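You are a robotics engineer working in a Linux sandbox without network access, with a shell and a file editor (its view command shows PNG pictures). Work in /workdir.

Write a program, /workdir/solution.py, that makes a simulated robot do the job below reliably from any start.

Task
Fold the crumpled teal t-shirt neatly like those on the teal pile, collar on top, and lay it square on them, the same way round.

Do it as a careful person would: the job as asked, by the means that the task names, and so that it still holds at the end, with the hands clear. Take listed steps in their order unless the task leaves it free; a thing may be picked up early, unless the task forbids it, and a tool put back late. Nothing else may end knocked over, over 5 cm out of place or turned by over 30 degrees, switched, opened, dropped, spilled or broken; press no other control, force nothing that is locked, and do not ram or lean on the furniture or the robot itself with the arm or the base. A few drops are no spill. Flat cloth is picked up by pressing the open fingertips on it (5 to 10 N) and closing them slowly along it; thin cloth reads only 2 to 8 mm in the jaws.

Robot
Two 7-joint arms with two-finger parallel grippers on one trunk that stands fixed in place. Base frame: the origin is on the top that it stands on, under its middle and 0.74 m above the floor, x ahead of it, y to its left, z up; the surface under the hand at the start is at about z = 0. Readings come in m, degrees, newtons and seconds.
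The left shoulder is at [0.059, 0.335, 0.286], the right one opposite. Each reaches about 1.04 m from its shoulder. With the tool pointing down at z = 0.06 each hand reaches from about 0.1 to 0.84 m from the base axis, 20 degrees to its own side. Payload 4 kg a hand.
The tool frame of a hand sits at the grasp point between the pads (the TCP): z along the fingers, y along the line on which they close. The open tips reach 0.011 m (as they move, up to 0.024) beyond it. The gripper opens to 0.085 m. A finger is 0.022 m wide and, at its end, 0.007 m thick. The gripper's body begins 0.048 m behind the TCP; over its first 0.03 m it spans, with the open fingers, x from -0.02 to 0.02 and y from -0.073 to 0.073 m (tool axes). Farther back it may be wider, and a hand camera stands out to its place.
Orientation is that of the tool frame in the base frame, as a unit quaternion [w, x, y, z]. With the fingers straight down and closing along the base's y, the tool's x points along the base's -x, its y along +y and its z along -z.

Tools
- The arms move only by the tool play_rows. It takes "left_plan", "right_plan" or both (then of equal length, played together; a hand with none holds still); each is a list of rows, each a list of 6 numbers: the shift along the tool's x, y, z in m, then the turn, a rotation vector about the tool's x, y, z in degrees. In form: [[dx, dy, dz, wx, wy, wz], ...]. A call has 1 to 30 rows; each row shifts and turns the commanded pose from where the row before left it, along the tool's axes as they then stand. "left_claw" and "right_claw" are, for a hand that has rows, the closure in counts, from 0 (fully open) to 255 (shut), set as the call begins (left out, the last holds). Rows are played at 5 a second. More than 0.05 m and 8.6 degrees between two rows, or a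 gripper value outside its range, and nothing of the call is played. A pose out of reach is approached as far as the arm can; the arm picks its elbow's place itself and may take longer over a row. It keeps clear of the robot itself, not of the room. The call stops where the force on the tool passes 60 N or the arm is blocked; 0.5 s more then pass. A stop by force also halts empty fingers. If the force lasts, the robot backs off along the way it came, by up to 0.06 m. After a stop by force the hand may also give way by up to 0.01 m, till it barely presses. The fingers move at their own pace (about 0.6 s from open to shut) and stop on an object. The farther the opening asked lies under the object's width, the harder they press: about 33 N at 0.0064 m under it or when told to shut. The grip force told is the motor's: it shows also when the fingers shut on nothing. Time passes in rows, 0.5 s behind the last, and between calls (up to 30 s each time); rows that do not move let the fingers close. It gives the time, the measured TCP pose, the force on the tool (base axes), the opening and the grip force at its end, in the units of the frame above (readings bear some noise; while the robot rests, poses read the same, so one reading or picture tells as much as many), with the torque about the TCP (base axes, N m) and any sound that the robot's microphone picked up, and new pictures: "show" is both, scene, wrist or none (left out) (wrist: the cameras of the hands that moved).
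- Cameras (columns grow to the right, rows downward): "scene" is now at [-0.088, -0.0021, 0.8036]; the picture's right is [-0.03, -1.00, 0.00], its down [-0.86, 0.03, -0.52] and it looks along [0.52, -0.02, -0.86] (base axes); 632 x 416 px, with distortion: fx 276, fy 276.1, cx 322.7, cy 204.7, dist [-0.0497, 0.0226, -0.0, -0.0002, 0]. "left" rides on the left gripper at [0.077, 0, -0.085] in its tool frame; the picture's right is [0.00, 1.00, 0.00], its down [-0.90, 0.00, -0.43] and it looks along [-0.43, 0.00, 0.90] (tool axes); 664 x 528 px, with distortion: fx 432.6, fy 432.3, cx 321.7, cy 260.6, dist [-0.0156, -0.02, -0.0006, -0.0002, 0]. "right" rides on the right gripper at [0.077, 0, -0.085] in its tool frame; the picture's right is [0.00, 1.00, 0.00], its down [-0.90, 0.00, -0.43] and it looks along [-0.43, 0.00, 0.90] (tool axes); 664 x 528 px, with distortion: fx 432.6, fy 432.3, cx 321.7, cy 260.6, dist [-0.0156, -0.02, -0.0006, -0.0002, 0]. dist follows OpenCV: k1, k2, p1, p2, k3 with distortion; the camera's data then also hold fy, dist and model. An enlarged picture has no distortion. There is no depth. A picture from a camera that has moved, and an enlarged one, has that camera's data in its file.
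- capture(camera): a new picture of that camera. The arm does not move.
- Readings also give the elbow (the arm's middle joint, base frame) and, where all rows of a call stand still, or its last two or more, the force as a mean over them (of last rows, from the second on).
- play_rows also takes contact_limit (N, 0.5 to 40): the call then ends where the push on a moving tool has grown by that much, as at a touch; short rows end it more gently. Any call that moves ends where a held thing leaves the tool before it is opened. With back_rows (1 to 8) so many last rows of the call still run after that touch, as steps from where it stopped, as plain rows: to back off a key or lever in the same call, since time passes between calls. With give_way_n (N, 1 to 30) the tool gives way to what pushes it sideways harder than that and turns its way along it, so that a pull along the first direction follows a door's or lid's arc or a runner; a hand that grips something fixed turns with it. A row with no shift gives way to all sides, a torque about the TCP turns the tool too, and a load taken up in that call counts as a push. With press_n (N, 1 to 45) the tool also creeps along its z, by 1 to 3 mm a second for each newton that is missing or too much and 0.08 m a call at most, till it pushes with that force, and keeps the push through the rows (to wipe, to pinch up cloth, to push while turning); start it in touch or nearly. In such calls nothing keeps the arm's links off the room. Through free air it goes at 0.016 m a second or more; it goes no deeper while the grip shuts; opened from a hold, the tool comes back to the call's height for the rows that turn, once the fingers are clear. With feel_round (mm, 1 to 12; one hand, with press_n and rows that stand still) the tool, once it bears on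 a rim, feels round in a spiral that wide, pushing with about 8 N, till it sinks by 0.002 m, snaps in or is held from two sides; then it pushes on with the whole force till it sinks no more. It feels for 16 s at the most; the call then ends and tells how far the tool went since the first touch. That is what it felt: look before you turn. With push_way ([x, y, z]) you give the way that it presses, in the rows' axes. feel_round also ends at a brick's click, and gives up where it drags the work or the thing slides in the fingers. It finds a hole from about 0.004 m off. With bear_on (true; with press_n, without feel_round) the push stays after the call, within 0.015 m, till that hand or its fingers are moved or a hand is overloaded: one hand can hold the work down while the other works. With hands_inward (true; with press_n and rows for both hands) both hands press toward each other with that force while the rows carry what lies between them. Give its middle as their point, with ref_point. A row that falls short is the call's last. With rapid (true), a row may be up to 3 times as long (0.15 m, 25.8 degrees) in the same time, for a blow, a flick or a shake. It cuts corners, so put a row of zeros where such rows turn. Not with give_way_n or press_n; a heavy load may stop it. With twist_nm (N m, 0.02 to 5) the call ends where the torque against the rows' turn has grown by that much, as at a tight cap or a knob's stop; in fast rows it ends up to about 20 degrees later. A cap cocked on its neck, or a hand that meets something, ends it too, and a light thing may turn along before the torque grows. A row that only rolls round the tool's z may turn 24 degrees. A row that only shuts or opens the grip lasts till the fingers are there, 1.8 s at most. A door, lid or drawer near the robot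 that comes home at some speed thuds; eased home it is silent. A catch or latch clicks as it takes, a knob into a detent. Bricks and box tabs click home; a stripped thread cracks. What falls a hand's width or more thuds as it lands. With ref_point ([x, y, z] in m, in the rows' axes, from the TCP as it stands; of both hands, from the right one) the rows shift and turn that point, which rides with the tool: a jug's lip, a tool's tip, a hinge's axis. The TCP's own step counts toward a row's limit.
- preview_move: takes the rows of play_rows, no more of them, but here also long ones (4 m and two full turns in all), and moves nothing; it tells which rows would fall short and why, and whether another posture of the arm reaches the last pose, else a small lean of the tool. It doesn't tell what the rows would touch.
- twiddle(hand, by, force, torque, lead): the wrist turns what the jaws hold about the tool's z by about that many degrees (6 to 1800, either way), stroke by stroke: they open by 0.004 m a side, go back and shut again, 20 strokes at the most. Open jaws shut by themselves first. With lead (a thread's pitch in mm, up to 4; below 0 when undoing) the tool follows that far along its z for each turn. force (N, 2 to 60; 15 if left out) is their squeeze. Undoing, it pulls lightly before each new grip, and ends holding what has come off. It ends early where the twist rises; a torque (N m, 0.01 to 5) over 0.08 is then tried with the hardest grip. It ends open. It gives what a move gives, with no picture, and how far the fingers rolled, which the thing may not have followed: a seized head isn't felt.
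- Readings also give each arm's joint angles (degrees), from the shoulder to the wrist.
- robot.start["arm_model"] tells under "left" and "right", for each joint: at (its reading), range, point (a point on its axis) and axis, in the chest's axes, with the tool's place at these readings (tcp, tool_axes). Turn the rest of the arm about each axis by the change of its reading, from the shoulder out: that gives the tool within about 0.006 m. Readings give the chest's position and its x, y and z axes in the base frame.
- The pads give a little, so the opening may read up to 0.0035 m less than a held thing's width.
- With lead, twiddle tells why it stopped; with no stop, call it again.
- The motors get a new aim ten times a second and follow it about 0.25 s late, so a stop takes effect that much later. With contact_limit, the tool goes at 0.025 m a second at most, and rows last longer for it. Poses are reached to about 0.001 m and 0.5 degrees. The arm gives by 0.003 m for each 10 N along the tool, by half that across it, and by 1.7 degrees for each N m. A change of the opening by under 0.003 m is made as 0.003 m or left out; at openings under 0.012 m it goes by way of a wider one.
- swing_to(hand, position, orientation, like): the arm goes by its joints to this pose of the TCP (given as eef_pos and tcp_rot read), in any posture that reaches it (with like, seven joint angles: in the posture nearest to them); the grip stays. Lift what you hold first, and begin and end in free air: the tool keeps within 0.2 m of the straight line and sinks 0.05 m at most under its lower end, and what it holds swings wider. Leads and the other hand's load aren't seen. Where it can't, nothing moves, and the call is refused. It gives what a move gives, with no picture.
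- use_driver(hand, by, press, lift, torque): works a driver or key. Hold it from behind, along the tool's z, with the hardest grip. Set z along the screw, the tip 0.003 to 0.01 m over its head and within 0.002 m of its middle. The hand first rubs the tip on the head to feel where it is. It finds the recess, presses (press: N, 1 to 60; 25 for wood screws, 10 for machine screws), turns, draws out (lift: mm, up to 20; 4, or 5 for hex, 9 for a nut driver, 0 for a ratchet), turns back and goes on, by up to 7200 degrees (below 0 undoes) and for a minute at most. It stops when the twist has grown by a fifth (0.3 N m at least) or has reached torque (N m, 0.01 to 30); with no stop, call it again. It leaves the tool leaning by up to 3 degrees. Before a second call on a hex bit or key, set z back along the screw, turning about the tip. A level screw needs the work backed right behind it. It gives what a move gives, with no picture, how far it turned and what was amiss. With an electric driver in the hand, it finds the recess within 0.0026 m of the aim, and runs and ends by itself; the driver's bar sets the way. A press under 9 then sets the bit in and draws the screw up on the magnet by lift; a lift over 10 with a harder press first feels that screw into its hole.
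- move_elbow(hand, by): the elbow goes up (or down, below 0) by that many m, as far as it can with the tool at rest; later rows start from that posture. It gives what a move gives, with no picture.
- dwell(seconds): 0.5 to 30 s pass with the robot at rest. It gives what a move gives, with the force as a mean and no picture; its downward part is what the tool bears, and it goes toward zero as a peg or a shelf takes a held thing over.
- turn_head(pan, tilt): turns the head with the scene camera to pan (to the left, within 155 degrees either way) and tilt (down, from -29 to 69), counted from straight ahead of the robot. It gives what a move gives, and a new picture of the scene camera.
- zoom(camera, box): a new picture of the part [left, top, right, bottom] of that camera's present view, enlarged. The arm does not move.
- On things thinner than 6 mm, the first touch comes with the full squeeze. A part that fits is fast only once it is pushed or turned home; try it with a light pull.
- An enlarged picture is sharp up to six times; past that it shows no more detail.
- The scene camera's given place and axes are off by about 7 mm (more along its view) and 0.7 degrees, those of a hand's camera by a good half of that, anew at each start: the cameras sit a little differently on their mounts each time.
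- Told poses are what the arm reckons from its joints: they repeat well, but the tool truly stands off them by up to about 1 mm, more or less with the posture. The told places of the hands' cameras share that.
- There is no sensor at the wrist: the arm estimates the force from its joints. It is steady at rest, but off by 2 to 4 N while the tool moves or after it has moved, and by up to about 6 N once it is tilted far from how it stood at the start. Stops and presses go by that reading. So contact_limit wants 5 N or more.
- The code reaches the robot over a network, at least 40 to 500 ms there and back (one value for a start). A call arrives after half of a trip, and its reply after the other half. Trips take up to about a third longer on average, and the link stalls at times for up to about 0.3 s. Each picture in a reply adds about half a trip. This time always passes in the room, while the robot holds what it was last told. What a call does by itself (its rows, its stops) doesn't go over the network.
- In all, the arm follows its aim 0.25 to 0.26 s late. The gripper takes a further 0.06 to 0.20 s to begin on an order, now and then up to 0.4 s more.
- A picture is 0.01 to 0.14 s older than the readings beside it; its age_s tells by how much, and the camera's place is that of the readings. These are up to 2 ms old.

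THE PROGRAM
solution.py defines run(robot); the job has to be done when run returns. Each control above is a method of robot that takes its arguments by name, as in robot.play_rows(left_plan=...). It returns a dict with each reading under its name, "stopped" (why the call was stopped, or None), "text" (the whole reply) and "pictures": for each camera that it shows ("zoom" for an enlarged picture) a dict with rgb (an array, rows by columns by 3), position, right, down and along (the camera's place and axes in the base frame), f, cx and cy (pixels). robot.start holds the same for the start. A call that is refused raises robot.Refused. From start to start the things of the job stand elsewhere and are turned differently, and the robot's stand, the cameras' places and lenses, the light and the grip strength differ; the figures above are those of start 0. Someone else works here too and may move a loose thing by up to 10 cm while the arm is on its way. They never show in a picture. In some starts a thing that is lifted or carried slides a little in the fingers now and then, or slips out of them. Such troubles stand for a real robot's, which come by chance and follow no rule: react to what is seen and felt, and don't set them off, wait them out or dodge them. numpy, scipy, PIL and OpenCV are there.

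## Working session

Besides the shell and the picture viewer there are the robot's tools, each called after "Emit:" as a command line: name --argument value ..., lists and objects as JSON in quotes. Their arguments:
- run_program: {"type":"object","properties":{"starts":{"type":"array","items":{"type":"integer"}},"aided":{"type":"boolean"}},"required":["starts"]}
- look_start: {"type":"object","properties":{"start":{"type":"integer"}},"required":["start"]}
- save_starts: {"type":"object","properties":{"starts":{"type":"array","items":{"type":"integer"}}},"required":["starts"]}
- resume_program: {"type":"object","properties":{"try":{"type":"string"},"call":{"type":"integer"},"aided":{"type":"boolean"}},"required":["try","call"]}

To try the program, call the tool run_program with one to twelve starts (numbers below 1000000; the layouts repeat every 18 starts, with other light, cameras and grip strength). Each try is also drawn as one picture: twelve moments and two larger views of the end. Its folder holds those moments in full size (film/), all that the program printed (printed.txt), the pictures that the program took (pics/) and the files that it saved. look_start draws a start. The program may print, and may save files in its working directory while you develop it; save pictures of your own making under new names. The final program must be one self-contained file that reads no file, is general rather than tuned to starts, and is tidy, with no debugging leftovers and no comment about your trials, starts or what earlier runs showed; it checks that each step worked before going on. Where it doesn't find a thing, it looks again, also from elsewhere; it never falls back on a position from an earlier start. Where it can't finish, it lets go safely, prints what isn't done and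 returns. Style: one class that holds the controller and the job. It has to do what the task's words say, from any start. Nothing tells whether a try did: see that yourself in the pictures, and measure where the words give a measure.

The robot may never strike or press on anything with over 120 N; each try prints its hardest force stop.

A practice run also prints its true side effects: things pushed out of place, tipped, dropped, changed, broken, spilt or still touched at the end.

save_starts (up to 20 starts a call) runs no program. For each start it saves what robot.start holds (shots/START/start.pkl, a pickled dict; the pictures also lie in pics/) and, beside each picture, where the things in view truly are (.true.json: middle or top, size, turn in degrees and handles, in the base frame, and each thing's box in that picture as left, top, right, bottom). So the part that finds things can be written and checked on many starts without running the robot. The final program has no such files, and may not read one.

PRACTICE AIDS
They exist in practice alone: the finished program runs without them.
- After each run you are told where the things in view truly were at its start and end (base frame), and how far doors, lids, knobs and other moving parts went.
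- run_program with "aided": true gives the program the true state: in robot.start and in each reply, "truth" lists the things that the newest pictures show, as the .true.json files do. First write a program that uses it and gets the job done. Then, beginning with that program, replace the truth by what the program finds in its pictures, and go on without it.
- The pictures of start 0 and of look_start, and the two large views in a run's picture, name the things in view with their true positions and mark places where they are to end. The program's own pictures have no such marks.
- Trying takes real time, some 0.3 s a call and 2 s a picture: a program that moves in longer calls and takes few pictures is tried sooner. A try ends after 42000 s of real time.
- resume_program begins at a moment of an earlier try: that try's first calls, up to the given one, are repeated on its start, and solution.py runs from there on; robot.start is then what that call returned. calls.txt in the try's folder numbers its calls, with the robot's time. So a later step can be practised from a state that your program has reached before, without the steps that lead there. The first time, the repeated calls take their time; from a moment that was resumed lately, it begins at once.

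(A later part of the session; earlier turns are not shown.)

```bash
cd /workdir/src; cat p2_shape.py p3_arm.py
```

```text
# ---------------------------------------------------------------- cloth in a top view

def print_mask(image):
    """The red of the print on a shirt's front."""
    red, _, bright = hues(image)
    return (red > 0.72) & (image[..., 0] > 110) & (bright > 15)


def shows_print(image):
    """Whether a picture of hanging cloth shows the print, which glare may pale, in the midst of teal."""
    red, yellow, bright = hues(image)
    teal = (red < -0.1) & (yellow > -0.17) & (yellow < 0.3) & (bright > 12)
    inside = ndimage.binary_fill_holes(ndimage.binary_closing(teal, iterations=3))
    return (inside & (red > 0.45) & (red - yellow > 0.35)).sum() > 0.001 * teal.size


def cloth_patches(image, least=0.008):
    """Masks of the teal things in a top view that cover at least that area, the largest first."""
    red, yellow, bright = hues(image)
    teal = morph((red < -0.14) & (yellow > -0.17) & (yellow < 0.3) & (bright > 12), cv2.MORPH_OPEN, 0.0015)
    cloth = teal | (morph(print_mask(image), cv2.MORPH_DILATE, 0.004) & morph(teal, cv2.MORPH_CLOSE, 0.025))
    labels, count = ndimage.label(morph(cloth, cv2.MORPH_CLOSE, 0.003))
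    areas = np.bincount(labels.ravel(), minlength=count + 1)[1:] * CELL ** 2
    return [ndimage.binary_fill_holes(labels == k + 1) for k in np.argsort(-areas) if areas[k] > least]


def outline(mask):
    """The edge of a mask as evenly spaced points, counterclockwise."""
    contour = max(cv2.findContours(mask.astype(np.uint8), cv2.RETR_EXTERNAL, cv2.CHAIN_APPROX_NONE)[0], key=len)
    points = ndimage.gaussian_filter1d(cell_points(contour[:, 0, ::-1]), 1.5, axis=0, mode='wrap')
    if (left_of(points) * np.roll(points, -1, 0)).sum() < 0:
        points = points[::-1]
    closed = np.vstack([points, points[:1]])
    along = np.r_[0, np.cumsum(distance(closed[1:], closed[:-1]))]
    even = np.arange(0, along[-1], EDGE_STEP)
    return np.stack([np.interp(even, along, closed[:, k]) for k in (0, 1)], 1)


def shape_of(mask, image):
    cells = np.argwhere(mask)
    marks = cell_points(np.argwhere(print_mask(image) & mask))
    return SimpleNamespace(mask=mask, image=image, edge=outline(mask), centre=cell_points(cells.mean(0)),
                           area=len(cells) * CELL ** 2, marks=marks, printed=len(marks) * CELL ** 2)


def corners(edge, scale=0.03, least=42.0):
    """The outward corners of an outline, in order: index, point, turn and the way into the cloth."""
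    span = int(scale / EDGE_STEP)
    behind, ahead = unit(edge - np.roll(edge, span, 0)), unit(np.roll(edge, -span, 0) - edge)
    turn = wrapped(bearing(ahead) - bearing(behind))
    peaks = (turn >= ndimage.maximum_filter1d(turn, 2 * span - 1, mode='wrap')) & (turn > least)
    return [SimpleNamespace(index=k, point=edge[k], turn=turn[k], inward=unit(ahead[k] - behind[k]))
            for k in np.flatnonzero(peaks)]


def hems_of(edge):
    """The pairs of corners of an outline that may be those of the hem, the likeliest first."""
    hems, run = [], int(0.09 / EDGE_STEP)
    for first, second in itertools.permutations(corners(edge), 2):
        width = distance(first.point, second.point)
        steps = (second.index - first.index) % len(edge)
        if steps * EDGE_STEP > 1.25 * width:
            continue
        inward = left_of(unit(second.point - first.point))
        sag = abs((edge[(first.index + np.arange(steps)) % len(edge)] - first.point) @ inward).max()
        sides = edge[np.array([first.index - run, second.index + run]) % len(edge)] - [first.point, second.point]
        skew = abs(wrapped(bearing(sides) - bearing(inward))).max()
        flaws = np.array([sag / 0.032, skew / 35, abs(width - HEM_WIDTH) / 0.042])
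        if flaws.max() < 1 and flaws.sum() < 2.2 and np.linalg.norm(sides, axis=1).min() > 0.076:
            hems.append((flaws.sum(), np.array([first.point, second.point])))
    return [points for _, points in sorted(hems, key=lambda hem: hem[0])]


def straight_run(edge, index, way):
    """How far, and in what direction, an outline goes on straight from an index, forward (1) or back (-1)."""
    points = edge[(index + way * np.arange(3, 100)) % len(edge)]
    steps = points - points[0]
    count = next((n for n in range(8, len(steps)) if abs(steps[:n] @ left_of(unit(steps[n]))).max() > 0.005), -1)
    return distance(points[count], edge[index]), unit(steps[count - 4])


def cuffs_of(edge):
    """The middles of the cuffs that an outline may show, each with the way into its sleeve; the likeliest first."""
    cuffs = []
    for corner in corners(edge, least=60):
        runs = [straight_run(edge, corner.index, way) for way in (1, -1)]
        (width, across), (length, inward) = sorted(runs, key=lambda run: run[0])
        flaws = np.array([abs(width - CUFF_WIDTH) / 0.025, abs(across @ inward) / 0.2, (0.16 - length) / 0.075])
        if flaws.max() < 1:
            cuffs.append((np.maximum(flaws, 0).sum(), corner.point + width / 2 * across, inward))
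    return [cuff[1:] for cuff in sorted(cuffs, key=lambda cuff: cuff[0])]


def slanted_hem_of(edge):
    """The corners that may be the hem's where the shirt lies doubled over its diagonal: the apex and the nearer end."""
    first = edge[distance(edge, edge.mean(0)).argmax()]
    ends = np.array([first, edge[distance(edge, first).argmax()]])
    across = left_of(unit(ends[1] - ends[0]))
    apex = max((corner.point for corner in corners(edge)), key=lambda point: abs((point - first) @ across))
    pair = np.array([apex, ends[distance(ends, apex).argmin()]])
    if abs((apex - first) @ across) < 0.12 or not 0.22 < distance(*pair) < 0.34:
        return None
    return pair if left_of(pair[1] - pair[0]) @ (edge.mean(0) - apex) > 0 else pair[::-1]


def tips_of(shape):
    """The corners of a shape, first those that end the largest lobes and lie farthest out."""
    bulk = morph(morph(shape.mask, cv2.MORPH_OPEN, 0.06), cv2.MORPH_DILATE, 0.003)
    lobes = ndimage.label(shape.mask & ~bulk)[0]
    sizes = CELL * np.sqrt(np.r_[0, np.bincount(lobes.ravel())[1:]])
    return sorted(corners(shape.edge, least=25), reverse=True, key=lambda tip: (
        distance(tip.point, shape.centre) + 3 * sizes[sample(lobes, tip.point + 0.003 * tip.inward)]))


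def squared_up(shape, angle):
    """A frame for a shape whose long sides run at roughly this angle.

    Its origin is the middle of the near end (the hem or the fold); edge is the outline in that frame.
    """
    ways = bearing(np.roll(shape.edge, -10, 0) - np.roll(shape.edge, 10, 0))
    for spread in (30, 12, 8):
        off = wrapped(2 * (ways - angle)) / 2
        sides = [off[(abs(off) < spread) & (np.sign(heading(ways) @ heading(angle)) == sign)] for sign in (1, -1)]
        angle += np.mean([np.median(side) for side in sides if len(side) > 10] or [0])
    axes = np.array([heading(angle), left_of(heading(angle))])
    edge = shape.edge @ axes.T
    near = np.percentile(edge[:, 0], 8)
    band = edge[(edge[:, 0] > near + 0.04) & (edge[:, 0] < near + 0.14), 1]
    sides = [np.median(band[sign * (band - band.mean()) > 0]) for sign in (1, -1)]
    middle, width = np.mean(sides), sides[0] - sides[1]
    near = np.median(edge[(abs(edge[:, 1] - middle) < 0.4 * width) & (edge[:, 0] < near + 0.06), 0])
    edge = edge - [near, middle]
    return SimpleNamespace(origin=np.array([near, middle]) @ axes, angle=angle, edge=edge, width=width,
                           length=edge[:, 0].max(), shape=shape)


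def profile(frame, way, offsets):
    """How far a frame's outline reaches in a way along one of its axes, at these offsets along the other."""
    near = abs(frame.edge @ np.abs(way)[::-1] - np.asarray(offsets)[..., None]) < EDGE_STEP
    return np.where(near, frame.edge @ way, -1).max(-1)


def flank(frame, side):
    """Points along the left (1) or right (-1) side of a frame's outline: how far along and how far out."""
    along = np.arange(0.004, frame.length - 0.03, EDGE_STEP)
    return along, profile(frame, (0, side), along)


def outermost(frame, way):
    """The point of a frame's outline that lies farthest in this way."""
    return frame.edge[(frame.edge @ way).argmax()]


def side_grips(frame, side):
    """Where to take a side of a flat shirt, at its hem and at its sleeve: how far along and how far out."""
    along, out = flank(frame, side)
    hem = along[(out > frame.width / 2 - 0.012).argmax()] + 0.011
    out = ndimage.uniform_filter1d(out, 9)
    sleeve = along[np.where(along > 0.2, out + 0.15 * along, -1).argmax()]
    return [(at, np.interp(at, along, out)) for at in (hem, sleeve)]


def neck_in(frame):
    """How far the neck lies to the left in a frame, and by how much the outline there departs from a collar's."""
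    across, offsets = np.arange(-0.14, 0.14, EDGE_STEP), np.linspace(-0.064, 0.064, 65)
    collar = np.where(abs(offsets) < 0.05, -0.018 * (1 - (offsets / 0.05) ** 2), -0.4 * (abs(offsets) - 0.05))
    windows = np.lib.stride_tricks.sliding_window_view(profile(frame, (1, 0), across), len(offsets))
    misfit = (windows - collar).std(1)
    return across[misfit.argmin() + len(offsets) // 2], misfit.min()


def box_round(edge):
    """The centre, length, width and lengthwise angle of the smallest rectangle round an outline."""
    points = cv2.boxPoints(cv2.minAreaRect(edge.astype(np.float32))).astype(float)
    short, long = sorted([points[1] - points[0], points[2] - points[1]], key=np.linalg.norm)
    return points.mean(0), np.linalg.norm(long), np.linalg.norm(short), bearing(long)


def crossing(rays):
    """The point that lies closest to these (origin, point) rays."""
    across = [np.eye(3) - np.outer(unit(point - origin), unit(point - origin)) for origin, point in rays]
    return np.linalg.lstsq(np.vstack(across), np.concatenate([m @ ray[0] for m, ray in zip(across, rays)]), rcond=None)[0]


def ring(centre, radius):
    return centre + radius * heading(np.arange(0, 360, 15))


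def filled(points):
    """A mask of the convex area round these points."""
    mask = np.zeros(SHAPE, np.uint8)
    cv2.fillConvexPoly(mask, cv2.convexHull(point_cells(points)[:, ::-1].astype(np.int32)), 1)
    return mask > 0


# ---------------------------------------------------------------- arms

def corner_drop(poses):
    """How far a corner of the fingertips hangs below their middle as the hand leans."""
    return 0.011 * np.sin(np.radians(np.linalg.norm(poses[..., 4:], axis=-1)))


def tool_axes(poses):
    """The tool's x, y and z axes, as columns, for any number of poses."""
    poses = np.asarray(poses, float)
    flat = poses.reshape(-1, 6)
    turn = Rotation.from_rotvec(np.radians(flat[:, 3:4] - 180) * [0, 0, 1])
    lean = Rotation.from_rotvec(at_height(-left_of(np.radians(flat[:, 4:])), 0.0))
    return ((lean * turn).as_matrix() * [-1, 1, -1]).reshape(poses.shape[:-1] + (3, 3))


def read_pose(reply, hand, near):
    """The measured pose of a hand, with the azimuth that is closest to near."""
    axes = Rotation.from_quat(np.roll(reply[f'{hand}_tcp_rot'], -1)).as_matrix()
    lean = np.degrees(np.arccos(np.clip(-axes[2, 2], -1, 1))) * unit(axes[:2, 2])
    level = tool_axes([0, 0, 0, 0, *lean])
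    azimuth = np.degrees(np.arctan2(-axes[:, 0] @ level[:, 1], axes[:, 0] @ level[:, 0]))
    return np.r_[reply[f'{hand}_eef_pos'] + TIP * axes[:, 2], near + wrapped(azimuth - near), lean]


def rows_between(poses):
    """The rows of play_rows that lead through these poses."""
    axes = tool_axes(poses)
    tcp = np.asarray(poses)[:, :3] - TIP * axes[..., 2]
    shifts = np.einsum('nij,ni->nj', axes[:-1], np.diff(tcp, axis=0))
    turns = Rotation.from_matrix(np.einsum('nij,nik->njk', axes[:-1], axes[1:])).as_rotvec(degrees=True)
    return np.hstack([shifts, turns]).tolist()


def gap(first, second):
    """The least free distance between two sets of balls."""
    (a, a_radii), (b, b_radii) = first, second
    squares = (a * a).sum(-1)[..., :, None] + (b * b).sum(-1)[..., None, :] - 2 * a @ np.swapaxes(b, -1, -2)
    return (np.sqrt(np.maximum(squares, 0)) - a_radii[:, None] - b_radii).min((-1, -2))


def arm_balls(poses, axes, elbow, shoulder, space):
    """The balls round an arm, and their margins (m) to the trunk, the table, the walls and the pile."""
    wrist = poses[..., :3] - HAND * axes[..., 2]
    links = [wrist + share * (elbow - wrist) for share in (0.25, 0.5, 0.75, 1.0)]
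    links += [elbow + share * (shoulder - elbow) for share in (0.25, 0.5, 0.75)]
    hand = poses[..., None, :3] + HAND_BALLS[:, :3] @ np.swapaxes(axes, -1, -2)
    centres = np.concatenate([hand, np.stack(links, -2)], -2)
    radii = np.r_[HAND_BALLS[:, 3], 0.05, 0.05, 0.055, 0.065, 0.055, 0.055, 0.055]
    margins = [gap((centres[..., :-3, :], radii[:-3]), (TRUNK_BALLS[:, :3], TRUNK_BALLS[:, 3])),
               (centres[..., 3:, 2] - radii[3:]).min(-1), (sample(space.walls, centres[..., :2]) - radii).min(-1) - 0.01,
               (np.maximum(sample(space.pile, centres[..., :2]) - 0.006, centres[..., 2] - space.top) - radii).min(-1)]
    return (centres, radii), margins


def posture(hand, poses, space):
    """The balls round an arm that comes to these poses from its parking place, and its margins (m) to all limits."""
    poses = np.asarray(poses, float)
    axes, shoulder = tool_axes(poses), SHOULDER[hand]
    wrist = poses[..., :3] - HAND * axes[..., 2]
    reach, way = distance(wrist, shoulder), unit(wrist - shoulder)
    outward, up = unit(way[..., :2]), unit([0, 0, 1] - way * way[..., 2:])
    span = np.clip(reach, 0.15, 0.73)[..., None]
    foot = (UPPER_ARM ** 2 - FOREARM ** 2 + span ** 2) / (2 * span)
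    # The elbow swivels to the side as the hand leans and turns.
    swivel = -np.radians(0.65 * (poses[..., 4:] * left_of(outward)).sum(-1) + 0.14 * bearing(way) + 0.04 * poses[..., 3])
    out = np.cos(swivel)[..., None] * up + np.sin(swivel)[..., None] * at_height(left_of(outward), 0.0)
    elbow = shoulder + foot * way + np.sqrt(UPPER_ARM ** 2 - foot ** 2) * out
    forearm = np.einsum('...i,...ij->...j', unit(wrist - elbow), axes)
    bend = np.degrees(np.arccos(np.clip(forearm[..., 2], -1, 1)))
    twist = poses[..., 3] - bearing(way)
    twist += wrapped(bearing(forearm) - twist)
    swayed = np.min([sample(space.walls, elbow[..., :2] + sway * left_of(outward)) for sway in (0.05, -0.05)], 0)
    balls, margins = arm_balls(poses, axes, elbow, shoulder, space)
    margins += [0.722 - reach, reach - 0.245, 0.002 * (113 - bend), 0.002 * (168 - abs(twist)),
                0.5 * (((elbow - shoulder)[..., :2] * outward).sum(-1) + 0.06), 0.5 * (swayed - 0.06)]
    return balls, np.stack(margins, -1)


def joint_frames(model, angles):
    """The places and axes of an arm's joints, and its TCP and tool axes, at these joint angles."""
    turn, shift, places, axes = np.eye(3), CHEST, [], []
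    turns = Rotation.from_rotvec(np.radians(angles - model['at'])[:, None] * model['axis']).as_matrix()
    for point, axis, own in zip(model['point'], model['axis'], turns):
        places.append(shift + turn @ point)
        axes.append(turn @ axis)
        turn = turn @ own
        shift = places[-1] - turn @ point
    return np.array(places), np.array(axes), shift + turn @ model['tcp'], turn @ np.transpose(model['tool_axes'])


def followed(hand, poses, space, model, angles):
    """Like posture, for an arm that sets out with these joint angles and turns its joints as little as it can."""
    path, elbows, misses, wanted = [], [], [], tool_axes(poses)
    for pose, axes in zip(poses, wanted):
        for _ in range(4):
            places, pivots, tcp, tool = joint_frames(model, angles)
            miss = np.r_[pose[:3] - TIP * axes[:, 2] - tcp, 0.3 * Rotation.from_matrix(axes @ tool.T).as_rotvec()]
            if np.linalg.norm(miss) < 0.001:
                break
            slopes = np.vstack([np.cross(pivots, tcp - places).T, 0.3 * pivots.T])
            change = slopes.T @ np.linalg.solve(slopes @ slopes.T + 1e-4 * np.eye(6), miss)
            angles = angles + np.degrees(np.clip(change, -0.2, 0.2))
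        path.append(angles)
        elbows.append(places[3])
        misses.append(np.linalg.norm(miss))
    path, elbows, (lowest, highest) = np.array(path), np.array(elbows), np.transpose(model['range'])
    balls, margins = arm_balls(poses, wanted, elbows, SHOULDER[hand], space)
    margins += [0.004 * (np.minimum(path - lowest, highest - path).min(1) - 2), 0.006 - np.array(misses)]
    return balls, np.stack(margins, -1)


def uncrossed(poses):
    """How far the hands keep to their own sides: of each other, or one of the line along the other's arm."""
    sides = [poses['left'][..., 1] - poses['right'][..., 1]]
    for hand, other in (HANDS, HANDS[::-1]):
        along, to_other = (poses[name][..., :2] - SHOULDER[hand][:2] for name in (hand, other))
        sides.append(-SIDE[hand] * (left_of(unit(along)) * to_other).sum(-1))
    return np.max(sides, 0)


def hardship(margins):
    return 4 * (np.maximum(1 - margins / COMFORT, 0) ** 2).sum(-1)


def eased(wanted, give, space):
    """Turns and leans the wanted poses of both hands as far as reach and clearance ask for.

    wanted and give hold an array for each hand. give tells, for each pose, the degrees of azimuth, of lean toward
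    the camera's side and of lean across it that cost one point. Returns the poses, their cost and their least margin.
    """
    def varied(hand, change):
        azimuth = wanted[hand][..., 3:4] + change[..., :1]
        side = heading(azimuth[..., 0])
        lean = wanted[hand][..., 4:] + change[..., 1:2] * side + change[..., 2:] * left_of(side)
        return np.concatenate([np.broadcast_to(wanted[hand][..., :3], change.shape), azimuth, lean], -1)

    changes = {hand: np.zeros(give[hand].shape) for hand in HANDS}
    poses = dict(wanted)
    steps = np.vstack([np.zeros(3), np.eye(3), -np.eye(3)]).reshape((7,) + (1,) * (give['left'].ndim - 1) + (3,))
    for size in (12, 12, 12, 8, 6, 3, 3):
        for hand, other in (HANDS, HANDS[::-1]):
            tried = changes[hand] + size * steps
            balls, margins = posture(hand, varied(hand, tried), space)
            apart = gap(balls, posture(other, poses[other], space)[0])[..., None]
            cost = hardship(margins) + hardship(apart) + ((tried / give[hand]) ** 2).sum(-1)
            changes[hand] = np.take_along_axis(tried, cost.argmin(0)[None, ..., None], 0)[0]
            poses[hand] = varied(hand, changes[hand])
    (left, left_margins), (right, right_margins) = (posture(hand, poses[hand], space) for hand in HANDS)
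    margins = np.concatenate([left_margins, right_margins, np.stack([gap(left, right), uncrossed(poses) - 0.03], -1)], -1)
    cost = hardship(margins) + sum(((changes[hand] / give[hand]) ** 2).sum(-1) for hand in HANDS)
    return poses, cost, margins.min(-1)


def plans(choices, give, resting, space, regrip=False, least=-0.006):
    """Feasible plans for these choices, the easiest first.

    A choice is (tracks by hand, extra cost); a hand without a track stays at its resting pose.
    With regrip a hand may take its track with the camera on either side.
    """
    options = []
    for number, (tracks, extra) in enumerate(choices):
        sides = []
        for hand, track in tracks.items():
            twist = track[:, 3] - bearing(track[:, :2] - SHOULDER[hand][:2])
            turns = sorted(np.arange(-720, 721, 180), key=lambda turn: abs(twist + turn).max())[:2] if regrip else [0]
            sides.append([track + [0, 0, 0, turn, 0, 0] for turn in turns])
        options += [(number, dict(zip(tracks, picked)), extra) for picked in itertools.product(*sides)]
    give = np.asarray(give, float)
    wanted = {hand: np.array([tracks.get(hand, np.tile(resting[hand], (len(give), 1))) for _, tracks, _ in options]) for hand in HANDS}
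    gives = {hand: np.array([give if hand in tracks else np.full_like(give, RIGID) for _, tracks, _ in options]) for hand in HANDS}
    poses, cost, margin = eased(wanted, gives, space)
    found = []
    for k, (number, tracks, extra) in enumerate(options):
        turning = sum(abs(poses[hand][k, 0, 3] - resting[hand][3]) + abs(poses[hand][k, -1, 3]) for hand in tracks)
        if margin[k].min() > least:
            found.append(SimpleNamespace(tracks={hand: poses[hand][k] for hand in tracks}, choice=number,
                                         cost=cost[k].mean() + 0.3 * cost[k].max() + extra + turning / 900))
    return sorted(found, key=lambda plan: plan.cost)


def with_margins(found, leasts):
    """Pairs of a plan and a margin to try it with, in order of their cost; a tight margin adds to that."""
    return sorted(itertools.product(found, leasts), key=lambda pair: pair[0].cost - 3000 * pair[1])


def awkwardness(hand, poses, space):
    """A quick guess at how hard it is for a hand to bring its fingertips to these places."""
    points, z = poses[..., :2], poses[..., 2]
    radius = distance(points, SHOULDER[hand][:2])
    excess = [(0.28 - radius) / 0.06, (radius - 0.7 + 0.1 * z) / 0.05, (0.17 - distance(points, [0.01, 0])) / 0.03,
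              (0.17 - distance(points, SHOULDER[hand][:2] * [1, -1])) / 0.03, (0.1 - points[..., 0]) / 0.05,
              (0.13 - sample(space.walls, points)) / 0.03,
              np.minimum(0.065 - sample(space.pile, points), space.top + 0.02 - z) / 0.015]
    return (np.maximum(excess, 0) ** 2).sum(0)


# ---------------------------------------------------------------- tracks
# A track is the row of poses that one hand goes through. Most are laid out in a frame of the cloth, whose first
# axis runs from the held edge toward the cloth that trails it (from hem to collar), and then placed on the table.

def spot(points, origin, angle):
    """Points of a frame at this origin and angle, in the base frame."""
    points = np.asarray(points, float)
    return origin + points[..., :1] * heading(angle) + points[..., 1:] * left_of(heading(angle))


def placed(tracks, origin, angle):
    """Tracks of a frame at this origin and angle, in the base frame."""
    tracks = np.asarray(tracks, float)
    return np.concatenate([spot(tracks[..., :2], origin, angle), tracks[..., 2:4] + [0, angle], spot(tracks[..., 4:], 0, angle)], -1)


def either_way(tracks):
    """The ways to give one or two tracks to the hands."""
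    return [dict(zip(hands, tracks)) for hands in itertools.permutations(HANDS, len(tracks))]


def fold_choices(tracks, origin, angle):
    """The choices for folding along tracks of a frame: by either hand, and at a cost with less lean."""
    tracks = placed(tracks, origin, angle)
    leans = ((1, 0), (0.3, 3)) if tracks[..., 4:].any() else ((1, 0),)
    return [(way, cost) for share, cost in leans for way in either_way(tracks * [1, 1, 1, 1, share, share])]


def in_rows(start, ways, step):
    """The poses, one a row, that lead each hand from its start through its poses in ways."""
    legs = np.array([[start[hand], *way] for hand, way in ways.items()], float)
    rows = [legs[:, :0]]
    for begin, end in zip(legs.swapaxes(0, 1)[:-1], legs.swapaxes(0, 1)[1:]):
        lean = distance(end[:, 4:], begin[:, 4:])
        shift = distance(end[:, :3], begin[:, :3]) + TIP * np.radians(lean)
        turn = np.hypot(abs(end - begin)[:, 3] + 0.4 * lean, lean)
        count = int(np.ceil(max(shift.max() / step, turn.max() / ROW_TURN, 1) - 1e-6))
        rows.append(np.linspace(begin, end, count + 1, axis=1)[:, 1:])
    return dict(zip(ways, np.concatenate(rows, 1)))


def withdrawn(track):
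    """The track with two more poses, which take the opened fingers out of the cloth and above it."""
    back = np.array(track[-1], float)
    back[:3] += [0, 0, 0.005] - 0.035 * tool_axes(back)[:, 2]
    return np.vstack([track, back, back * [1, 1, 1, 1, 0.4, 0.4] + [0, 0, 0.07, 0, 0, 0]])


def wiped(track):
    """The track with two more poses, in which the opened fingers go on and brush the pinched edge flat."""
    last, onward = np.array(track[-1], float), unit(np.subtract(track[-1][:2], track[0][:2]))
    return np.vstack([track, last + [*(0.045 * onward), 0.001, 0, 0, 0], last + [*(0.05 * onward), 0.07, 0, 0, 0]])


def lay_track(depth, offset, lean=0, low=0.009):
    """Lays hanging cloth down by drawing it over the table, to the frame's origin."""
    way = [(depth + 0.02, depth + 0.035, 0), (depth, depth, 0), (depth - 0.12, depth - 0.08, 0),
           (depth / 2 - 0.03, depth / 2, 0.3), (0.06, 0.08, 0.8), (0, low, 1)]
    return np.array([[along, offset, z, 0, share * lean, 0] for along, z, share in way])


def fold_track(start, end, closing, lean, rise, low):
    """Carries the cloth at start over the fold line that lies about halfway to end."""
    start, end = np.asarray(start, float), np.asarray(end, float)
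    back, height = unit(start - end), rise * distance(start, end) / 2
    way = [(0, 0, 0), (0.05, 0.2, 0), (0.25, 0.72, 0.1), (0.5, 1, 0.4), (0.75, 0.7, 0.8), (0.95, 0.2, 1), (1, 0, 1)]
    return np.array([[*(start + share * (end - start)), low + up * height, closing + 90, *(leaning * lean * back)]
                     for share, up, leaning in way])


def shrug_tracks(tops):
    """Tracks that lift the shoulders of a flat shirt, at these points of its top edge, and lay them in toward the neck."""
    tracks = np.array([withdrawn(fold_track((along - 0.012, out), (along - 0.014, out - np.sign(out) * SHRUG), 0, 0, 1.8, 0.012))
                       for along, out in tops])
    tracks[:, 1:6, 0] -= 0.25 * (tracks[:, 1:6, 2] - 0.012)
    return tracks


def pull_tracks(tips, length, neck):
    """Tracks that draw the sleeves of a shrugged shirt out again, by these tips."""
    tracks = []
    for along, out in tips:
        side = np.sign(out)
        reach, inset = min(side * (out - neck) + SHRUG, SLEEVE_TIP[1]), np.array([-0.005, -0.014 * side])
        end = [length - SLEEVE_TIP[0], neck + side * (reach - 0.01)]
        tracks.append(withdrawn(fold_track(inset + [along, out], inset + end, 90, 20, 0.6, 0.005)))
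    return np.array(tracks)


def side_by_side(middle, span):
    return {hand: middle + [0, SIDE[hand] * span / 2] for hand in HANDS}


def swing_tracks(start, end, heights):
    """Tracks that carry the line between the hands from the poses start to the places end, turning them with it."""
    lines = [poses['left'][:2] - poses['right'][:2] for poses in (start, end)]
    middles = [(poses['left'][:2] + poses['right'][:2]) / 2 for poses in (start, end)]
    turn, share = wrapped(bearing(lines[1]) - bearing(lines[0])), np.linspace(0, 1, len(heights))[:, None]
    spans = np.linalg.norm(lines, axis=1)
    line = heading(bearing(lines[0]) + turn * share[:, 0]) * (spans[0] + share * (spans[1] - spans[0]))
    middle = middles[0] + share * (middles[1] - middles[0])
    return {hand: np.hstack([middle + SIDE[hand] * line / 2, np.c_[heights], start[hand][3] + turn * share, 0 * line])
            for hand in HANDS}


def reaching_across(hand, track):
    """The track with the hand leaning round the front of the other arm where it reaches over to that arm's side."""
    track, beyond = np.array(track), -SIDE[hand] * track[:, 1] - 0.15
    track[:, 4] += np.clip(beyond / 0.1, 0, 1) * np.minimum(120 * (track[:, 0] - 0.32) - track[:, 4], 0)
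    track[:, 5] -= SIDE[hand] * 115 * np.maximum(beyond, 0)
    return track


def orbit(hand, start, end, count):
    """Poses from start to end, both left out, that go round the hand's shoulder."""
    ends = np.array([start, end], float)
    arms = ends[:, :2] - SHOULDER[hand][:2]
    ends[:, 0], ends[:, 1] = np.linalg.norm(arms, axis=1), bearing(arms)
    poses = np.linspace(*ends, count + 2)[1:-1]
    poses[:, :2] = SHOULDER[hand][:2] + np.maximum(poses[:, :1], 0.24) * heading(poses[:, 1])
    return poses
```

```bash
cd /workdir/src; sed -n 1,430p p4_class.py
```

```text
class ShirtFolder:
    """The controller and the job. A step that goes wrong raises RuntimeError; the job then lets go and looks again."""

    V = dict(hem=(0.032, 0.014), side=(0.036, 0.013), up=(0.04, 0.014), carry=(0.045, 0.008, 20), uncurl=False, wipe=True)

    def __init__(self, robot):
        self.robot = robot
        self.reply = robot.start
        self.mounts = {name: np.zeros(6) for name in ('scene', *HANDS)}
        self.pose = {}
        for hand in HANDS:
            forearm = bearing(np.subtract(self.reply[f'{hand}_eef_pos'], self.reply[f'{hand}_elbow']))
            self.pose[hand] = read_pose(self.reply, hand, forearm - SIDE[hand] * self.joints(hand)[6])
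        self.holding = set()
        # How far it is from each place to where a wall may stand and to the pile, and how high the pile is
        self.space = SimpleNamespace(walls=np.ones(SHAPE), pile=np.ones(SHAPE), top=0.0)
        self.scene = self.seen = self.table = self.room = self.pile = self.hub = self.expected = self.places = None
        self.place = self.collar_angle = None       # known from the time that the shirt has been laid out flat
        self.sleeves = 'curled'                     # then 'shrugged', then 'out'
        self.on_pile = False
        self.draws = self.lays = self.tucks = self.setbacks = 0

    # ------------------------------------------------------------ moving

    @property
    def width(self):
        """The width to fold the shirt to; it spreads a little as it is laid on the pile."""
        return self.pile.width - 0.008

    def joints(self, hand):
        return np.array(self.reply[f'{hand}_joint angles'])

    def move(self, ways, step=0.048, opening=None, **options):
        """Plays the rows that lead each hand through its poses; with a contact_limit a touch ends them."""
        if opening is not None:
            options.update({f'{hand}_claw': round(255 * (1 - opening / FULL_OPENING)) for hand in ways})
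        ahead = in_rows(self.pose, ways, step)
        shortfalls = 0
        while shortfalls < 4 and (count := min(30, len(next(iter(ahead.values()))))):
            rows = {f'{hand}_plan': rows_between([self.pose[hand], *poses[:count]]) for hand, poses in ahead.items()}
            self.reply = self.robot.play_rows(**rows, **options)
            if not self.reply['stopped'] and 'out of reach' not in self.reply['text']:
                self.pose.update({hand: poses[count - 1] for hand, poses in ahead.items()})
                ahead = {hand: poses[count:] for hand, poses in ahead.items()}
                continue
            self.read_poses(ways)
            if self.reply['stopped']:
                if 'contact_limit' in options:
                    return
                raise RuntimeError(self.reply['stopped'])
            shortfalls += 1
            scale = [1, 1, 1, 0.002, 0.002, 0.002]
            off = sum(distance(poses[:count] * scale, self.pose[hand] * scale) for hand, poses in ahead.items())
            rest = {hand: poses[off.argmin() + 1 + shortfalls:] for hand, poses in ahead.items()}
            ahead = in_rows(self.pose, rest, step)
        if max(distance(self.pose[hand][:3], way[-1][:3]) for hand, way in ways.items()) > 0.025:
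            raise RuntimeError('a hand fell short of its pose')

    def read_poses(self, hands):
        self.pose.update({hand: read_pose(self.reply, hand, self.pose[hand][3]) for hand in hands})

    def set_jaws(self, hands, opening):
        self.move({hand: [self.pose[hand]] for hand in hands}, opening=opening)

    def is_clear(self, legs, least):
        """Whether the arms keep this margin, or the one that they have now, in going these ways one after the other."""
        poses = {hand: self.pose[hand][None] for hand in HANDS}
        for ways in legs:
            rows = in_rows({hand: poses[hand][-1] for hand in ways}, ways, 0.04)
            count = len(next(iter(rows.values())))
            poses = {hand: np.vstack([poses[hand], rows.get(hand, poses[hand][[-1] * count])]) for hand in HANDS}
        models = self.robot.start['arm_model']
        balls, margins = zip(*(followed(hand, poses[hand], self.space, models[hand], self.joints(hand)) for hand in HANDS))
        margins = np.column_stack([*margins, gap(*balls) - 0.004])
        return (margins > np.minimum(least, margins[0] - 0.002)).all()

    def first_clear(self, found, trouble):
        """The first of these plans that the arms can follow from where they are."""
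        for plan, least in with_margins(found, LEAST_MARGINS):
            if self.is_clear([plan.tracks], least):
                return plan
        raise RuntimeError(trouble)

    def route(self, goals, least, then=()):
        """Legs that take empty hands to their goals, together or in turn; None if they, or the ways then, are not clear."""
        orders = [[list(goals)]]
        if len(goals) > 1:
            orders += [[[hand] for hand in order] for order in itertools.permutations(goals)]
        for order in orders:
            at, legs = dict(self.pose), []
            for hands in order:
                arches = {hand: orbit(hand, at[hand], goals[hand], 6) for hand in hands}
                for arch in arches.values():
                    arch[:, 2] = np.maximum(arch[:, 2], 0.12)
                arches = plans([(arches, 0)], [CARRYING] * 6, at, self.space, least=-np.inf)[0].tracks
                legs.append({hand: [*arches[hand], goals[hand]] for hand in hands})
                at.update({hand: goals[hand] for hand in hands})
            if self.is_clear(legs, least):
                return legs if not then or self.is_clear([*legs, *then], least) else None
        return None

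    def go(self, goals, opening=None):
        """Takes empty hands to their goals; False if there is no clear way."""
        legs = next(filter(None, (self.route(goals, least) for least in LEAST_MARGINS)), [])
        for leg in legs:
            self.move(leg, opening=opening)
        return bool(legs)

    def approach(self, choices, give, leasts=LEAST_MARGINS, tries=8):
        """The easiest plan for these choices that has a clear way, with the legs that lead above its start; or None."""
        choices = [({hand: np.vstack([track[0] + [0, 0, 0.07, 0, 0, 0], track]) for hand, track in tracks.items()}, extra)
                   for tracks, extra in choices]
        found = plans(choices, [give[0], *give], self.pose, self.space, regrip=True)
        for plan, least in with_margins(found[:tries], leasts):
            legs = self.route({hand: track[0] for hand, track in plan.tracks.items()}, least, then=[plan.tracks])
            if legs:
                tracks = {hand: track[1:] for hand, track in plan.tracks.items()}
                return SimpleNamespace(legs=legs, tracks=tracks, choice=plan.choice, cost=plan.cost)
        return None

    def park(self):
        """Takes the empty hands out of the scene camera's view of the work, with their elbows up."""
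        goals = {hand: PARK[hand] + [0, 0, 0, np.clip(self.pose[hand][3], -100, 100), 0, 0]
                 for hand in HANDS if hand not in self.holding}
        away = {hand: goal for hand, goal in goals.items() if distance(self.pose[hand][:3], goal[:3]) > 0.01}
        if away and self.go(away):
            self.read_poses(away)
        for hand, goal in goals.items():
            if distance(self.pose[hand][:3], goal[:3]) > 0.01 or abs(self.joints(hand)[2]) > 15:
                axes = tool_axes(goal)
                self.reply = self.robot.swing_to(hand=hand, position=(goal[:3] - TIP * axes[:, 2]).tolist(),
                                                 orientation=np.roll(Rotation.from_matrix(axes).as_quat(), 1).tolist(),
                                                 like=[-4, 0, 0, 98, 0, 82, float(-SIDE[hand] * goal[3])])
                self.pose[hand] = read_pose(self.reply, hand, goal[3])

    def let_go(self):
        """Lowers what the hands hold onto the table, opens them and parks them."""
        hands = list(self.holding)
        if hands:
            if max(self.pose[hand][2] for hand in hands) > 0.09:
                with contextlib.suppress(RuntimeError):
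                    self.lower(hands)
            self.set_jaws(hands, 0.05)
            self.holding.clear()
        low = {hand: [pose + [0, 0, 0.12 - pose[2], 0, 0, 0]] for hand, pose in self.pose.items() if pose[2] < 0.1}
        if low:
            self.move(low)
        self.park()

    def lower(self, hands):
        """Brings these hands down over the middle of the free table, or as near to it as they get."""
        over = self.hub - np.mean([self.pose[hand][:2] for hand in hands], 0)
        choices = [({hand: np.array([[*(self.pose[hand][:2] + share * over), z, self.pose[hand][3], 0, 0]
                                     for z in (max(self.pose[hand][2], 0.2), 0.07)]) for hand in hands}, 30 * (1 - share))
                   for share in (1, 0.6, 0.3, 0)]
        found = plans(choices, [DANGLING] * 2, self.pose, self.space, least=-0.02)
        self.move(self.first_clear(found, 'the hands cannot come down').tracks)

    # ------------------------------------------------------------ holding cloth

    def pinch(self, plan, opening, shape, layers=2, base=0.0):
        """Pinches the cloth at the start of a plan's tracks."""
        if not plan:
            raise RuntimeError('the hands cannot reach the cloth there')
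        for leg in plan.legs:
            self.move(leg, opening=opening)
        if shape and self.setbacks < 3 and self.has_moved(shape):
            raise RuntimeError('the shirt has been moved')
        ways = {}
        for hand, track in plan.tracks.items():
            low = base - 0.0043 + 0.7 * LAYER * layers + corner_drop(track[0])
            ways[hand] = [np.r_[track[0, :2], low + above, track[0, 3:]] for above in (0.025, 0.006, 0)]
        self.move(ways)
        self.holding |= set(ways)
        self.set_jaws(ways, 0)
        self.check_hold()

    def check_hold(self):
        if any(self.reply[f'{hand}_opening'] < 0.0009 for hand in self.holding):
            raise RuntimeError('a hand has no cloth')

    def carry(self, tracks, step=0.045):
        self.move(tracks, step)
        self.check_hold()

    def set_down(self, tracks, opening, step=0.045):
        """Carries the cloth along withdrawn tracks, lets go of it and parks."""
        tracks = {hand: track + np.outer(corner_drop(track), [0, 0, 1, 0, 0, 0]) for hand, track in tracks.items()}
        self.carry({hand: track[:-2] for hand, track in tracks.items()}, step)
        self.set_jaws(tracks, opening)
        self.holding.clear()
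        self.move({hand: track[-2:] for hand, track in tracks.items()}, 0.02)
        self.park()

    # ------------------------------------------------------------ looking

    def capture(self, camera):
        return remounted(self.robot.capture(camera=camera)['pictures'][camera], self.mounts[camera])

    def aim_head(self, pan):
        self.reply = self.robot.turn_head(pan=pan, tilt=62)
        self.scene = self.reply['pictures']['scene']

    def zoom(self, points):
        """An enlarged scene picture that shows these points."""
        pixels = project(self.scene, points)
        size = np.array(self.scene['rgb'].shape[1::-1]) - 1
        box = np.r_[np.clip(pixels.min(0), 0, size - 40), np.clip(pixels.max(0), 40, size)]
        picture = self.robot.zoom(camera='scene', box=[int(value) for value in box])['pictures']['zoom']
        return remounted(picture, self.mounts['scene'])

    def zoom_round(self, centre, radius):
        return self.zoom(at_height(ring(centre, radius), 0.0))

    def look_down(self, point, angle=None):
        """A picture from a hand's camera straight above this point; with an angle, its long side runs that way."""
        choices = []
        for hand, turn in itertools.product(HANDS, range(-150, 180, 30)):
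            azimuth = bearing(point - SHOULDER[hand][:2]) + turn
            pose = np.r_[point, 0.47, azimuth, 17 * heading(azimuth)]
            pose[:3] -= tool_axes(pose) @ [0.077, 0, -0.085 - TIP]
            if angle is None or abs(heading(azimuth) @ heading(angle)) < 0.4:
                choices.append(({hand: pose[None]}, 0))
        for plan in plans(choices, [(RIGID, 4, 4)], self.pose, self.space):
            (hand, track), = plan.tracks.items()
            if self.go({hand: track[0]}, FULL_OPENING):
                return self.capture(hand)
        raise RuntimeError('no camera gets above that place')

    def other_views(self):
        """Pictures of the table from further places, for a thing that has not been found."""
        for pan in (45, -45):
            self.aim_head(pan)
            picture = self.capture('scene')
            self.aim_head(0)
            yield picture
        for point in ([0.3, 0.55], [0.3, -0.55], [0.3, 0.15], [0.3, -0.15]):
            if sample(self.table, point):
                picture = self.look_down(np.array(point))
                self.park()
                yield picture

    def shapes_in(self, picture, z, least=0.008, beside_pile=False):
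        """The teal things that a picture shows on the table, taken to lie at height z; the largest first."""
        image = top_view(picture, z)
        unseen = morph(image.max(-1) == 0, cv2.MORPH_DILATE, 0.005)
        if beside_pile:
            rays = np.vstack([at_height(self.pile.corners, top) for top in (0, self.pile.top)]) - picture['position']
            hidden = picture['position'] + rays * (z - picture['position'][2]) / rays[:, 2:]
            image[morph(filled(hidden[:, :2]), cv2.MORPH_DILATE, 0.012)] = 0
        masks = [mask for mask in cloth_patches(image, least) if (mask & self.table).sum() > 0.5 * mask.sum()]
        shapes = [shape_of(mask, image) for mask in masks]
        for shape in shapes:
            shape.z, shape.whole = z, not (shape.mask & unseen).any()
        return shapes

    def find_shirt(self):
        """The shirt's shape on the table; the smaller it is, the higher its edges are taken to lie."""
        def pictures():
            yield self.zoom_round(self.expected, 0.33)
            yield self.zoom_round(self.hub, 0.7)
            yield from self.other_views()

        for picture in pictures():
            for shirt in self.shapes_in(picture, 0.004, beside_pile=True)[:1]:
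                if not shirt.whole or picture['f'] < 450:
                    picture = self.zoom_round(shirt.centre, 0.38)
                height = np.clip(0.0005 / shirt.area, 0.004, 0.012)
                shirt = (self.shapes_in(picture, height, beside_pile=True) or [shirt])[0]
                self.expected = shirt.centre
                return shirt
        raise RuntimeError('the shirt is nowhere in sight')

    def seen_from_above(self, frame):
        """The frame of a folded shirt, measured from straight above, where its thickness does not distort it."""
        picture = self.look_down(frame.shape.centre, frame.angle)
        self.park()
        for shape in self.shapes_in(picture, frame.shape.z, beside_pile=True)[:1]:
            if shape.whole and 0.82 < shape.area / frame.shape.area < 1.1:
                return SimpleNamespace(**{**vars(squared_up(shape, frame.angle)), 'shape': frame.shape})
        return frame

    def has_moved(self, shape):
        """Whether cloth now shows where the picture of this shape had none."""
        now = self.shapes_in(self.zoom_round(shape.centre, 0.33), shape.z, 0.002, beside_pile=True)
        before = np.any([shape.mask, shape.image.max(-1) == 0, *cloth_patches(shape.image, 0.0005)], 0)
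        before = morph(before, cv2.MORPH_DILATE, 0.006)
        return sum((other.mask & ~before).sum() for other in now) * CELL ** 2 > 0.0007

    def pile_has_moved(self):
        """Whether the pile's print lies elsewhere, or bare table shows where the pile stood."""
        picture, stood = self.zoom_round(self.pile.centre, 0.3), filled(self.pile.corners)
        marks = cell_points(np.argwhere(print_mask(top_view(picture, self.pile.top)) & stood))
        if len(marks) * CELL ** 2 > 0.7 * self.pile.printed and distance(marks.mean(0), self.pile.mark) > 0.016:
            return True
        return wood_mask(top_view(picture, self.pile.top / 2))[stood].mean() > 0.1

    # ------------------------------------------------------------ getting to know the table

    def calibrate(self):
        """Finds how the cameras sit on their mounts, from views of the table's grain; returns those views."""
        views = []
        first = {hand: np.sign(self.pose[hand][3]) for hand in HANDS}
        for x, y, turn, lean in ((0.41, 0.24, 65, 0), (0.42, 0.22, 0, 15), (0.38, 0.25, -65, 0)):
            goals = {hand: np.array([x, y * SIDE[hand], 0.33, turn * first[hand], lean, 0]) for hand in HANDS}
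            if not self.go(goals, FULL_OPENING):
                self.park()
                self.go(goals, FULL_OPENING)
            views += [(hand, self.capture(hand)) for hand in HANDS]
        self.park()
        views += [('scene', self.zoom_round([0.3, y], 0.3)) for y in (0.18, -0.18)]
        errors, agreeing = mount_errors(views[::-1])
        if agreeing < 20:
            print('The cameras could hardly be checked against each other.')
        self.mounts = errors
        return [remounted(picture, errors[name]) for name, picture in views]

    def survey(self):
        """Checks the cameras and finds the table, the free space round it and the pile."""
        self.mounts = {name: np.zeros(6) for name in self.mounts}
        self.aim_head(0)
        views = self.calibrate()
        overview = self.capture('scene')
        image = top_view(overview)
        cloth = morph(np.any([np.zeros(SHAPE, bool), *cloth_patches(image, 0.002)], 0), cv2.MORPH_DILATE, 0.012)
        self.seen = largest_part(wood_mask(image) | cloth)
        self.table = filled(cell_points(np.argwhere(self.seen)[::20]))
        unwalled = cell_points(np.argwhere(largest_part(self.seen | floor_mask(image, self.seen)))[::20])
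        own = [ring(place[hand][:2], 0.17) for place in (SHOULDER, PARK) for hand in HANDS]
        self.space.walls = depth_in(filled(np.vstack([unwalled, *own])))
        self.find_pile([overview, *views])

    def find_pile(self, pictures):
        """Looks for the pile in these and further pictures, and plans the work beside it."""
        tried = []
        for picture in itertools.chain(pictures, self.other_views()):
            for shape in sorted(self.shapes_in(picture, 0.03, 0.002), key=lambda shape: -shape.printed):
                if shape.printed > 0.0002 and all(distance(shape.centre, point) > 0.15 for point in tried):
                    tried.append(shape.centre)
                    if self.measure_pile(shape.centre):
                        self.park()
                        self.plan_places()
                        return
        raise RuntimeError('the pile is nowhere in sight')

    def measure_pile(self, guess):
        """Measures the pile near this point from above; False if what lies there is none."""
        top, rays = self.pile.top if self.pile else 0.04, []
        aside = 0.0 if self.pile else 0.07 * unit(self.pose['left'][:2] + self.pose['right'][:2] - 2 * guess)
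        for _ in range(4):
            point = guess if rays else guess + aside
            picture = self.look_down(point)
            shapes = [shape for shape in self.shapes_in(picture, top - 0.008) if distance(shape.centre, guess) < 0.17]
            shape = max(shapes, key=lambda shape: shape.printed, default=None)
            if shape is None or shape.printed < 0.0003:
                return False
            rays.append((picture['position'], at_height(shape.marks.mean(0), shape.z)))
            guess = box_round(shape.edge)[0]
            if distance(point, guess) < 0.03 and shape.whole:
                break
        if not self.pile and distance(rays[0][0], rays[-1][0]) > 0.04:
            top = np.clip(crossing([rays[0], rays[-1]])[2], 0.015, 0.12)
            shape = min(self.shapes_in(picture, top - 0.008), key=lambda shape: distance(shape.centre, guess))
        centre, length, width, angle = box_round(shape.edge)
        if shape.area < 0.86 * length * width or not 0.15 < length < 0.3:
            return False
        mark = shape.marks.mean(0)
        angle += 180 * ((mark - centre) @ heading(angle) > 0)
        corners = spot(np.array([[1, 1], [1, -1], [-1, -1], [-1, 1]]) * [length / 2, width / 2], centre, angle)
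        self.pile = SimpleNamespace(centre=centre, length=length, width=width, angle=angle, top=top, mark=mark,
                                    origin=centre - length / 2 * heading(angle), corners=corners, printed=shape.printed)
        self.space.pile, self.space.top = -depth_in(filled(corners)), top + 0.004
        return True

    def plan_places(self):
        """Works out where on the free table each way of laying the shirt leaves the next steps within reach."""
        free = self.seen & ~morph(filled(self.pile.corners), cv2.MORPH_DILATE, 0.01)
        for x, y, radius in ((0.06, 0.33, 0.06), (0.06, -0.33, 0.06), (0.0, 0.0, 0.05), (0.04, 0.0, 0.04)):
            free &= ~filled(ring([x, y], radius))
        self.room = depth_in(free)

        def pair(*points):
            return np.array([[[*point, 0, 0, 0, 0]] for point in points], float)

        def mirrored(*points):
            return np.vstack([points, np.multiply(points, [1, -1])])

        def laying(depth, *offsets):
            return np.array([lay_track(depth, offset) for offset in offsets])

        hanging = np.array([[[0, y, z, 0, 0, 0] for z in (0.1, 0.4)] for y in (0.2, -0.2)])
        self.hub = self.ranked_places(mirrored([-0.13, 0.1], [0.13, 0.1], [0, 0.22]), [hanging], [0])[0].origin
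        self.expected = self.hub
        line = self.ranked_places(mirrored([0, 0.03], [0.25, 0.1], [0.44, 0.13], [0.48, 0.04]),
                                  [laying(LINE_DEPTH, 0), pair((0, 0), (0.43, 0.08)), pair((0, 0), (0.43, -0.08))])
        spread = self.ranked_places(mirrored([-0.06, 0], [-0.02, 0.24], [0.14, 0.18], [0.3, 0.16], [0.3, 0]),
                                    [laying(SPREAD_DEPTH, 0.21, -0.21), pair((0.28, 0.15), (0.28, -0.15)),
                                     pair((-0.03, 0.23), (-0.03, -0.23))])
        sides = {side: [(-0.02, 0.162), (0.315, 0.24)] for side in (1, -1)}
        moves = [laying(HEM_DEPTH, 0.145, -0.145), self.hem_tracks([-0.03, -0.03], 0.2)]
        moves += [self.side_tracks(points, side, self.width / 2) for side, points in sides.items()]
        moves += [tracks[:, :1] for tracks in moves[1:]]
        footprint = mirrored([-0.015, 0.16], [-0.015, 0.05], [0.12, 0.16], [0.23, 0.2], [0.3, 0.235], [0.38, 0.14],
                             [0.41, 0.05])
        flat = self.ranked_places(footprint, moves)[:16]
        for place in flat:
            place.cost += self.folding_cost(place.origin, place.angle, (-0.03, 0.425), sides, LEAST_MARGINS[:1])
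        self.places = {'line': line, 'spread': spread, 'flat': flat}

    def folding_cost(self, origin, angle, ends, sides, leasts=LEAST_MARGINS):
        """How hard it is to fold and pile a flat shirt that lies here, with these ends and these grips on its sides."""
        hem, top = ends
        line = top - self.pile.length
        folds = [self.hem_tracks([hem, hem], line)]
        folds += [self.side_tracks(points, side, self.width / 2) for side, points in sides.items()]
        tasks = [(fold_choices(tracks, origin, angle), FOLDING) for tracks in folds]
        tasks.append((self.pile_choices(spot([line, 0], origin, angle), angle, self.pile.length), PILING))
        cost = 0.0
        for choices, give in tasks:
            plan = self.approach(choices, give, leasts)
            if not plan:
                return UNREACHABLE
            cost += plan.cost
        return min(cost + 20 * (not self.can_uncurl(origin, angle, top, leasts)), UNREACHABLE - 1)

    def can_uncurl(self, origin, angle, top, leasts=LEAST_MARGINS):
        """Whether the hands reach the shoulders and the sleeves of a flat shirt that lies here."""
        shrug = shrug_tracks([(top - SHOULDER_END[0], side * SHOULDER_END[1]) for side in (1, -1)])
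        pull = pull_tracks([(top - 0.095, side * 0.175) for side in (1, -1)], top, 0)
```

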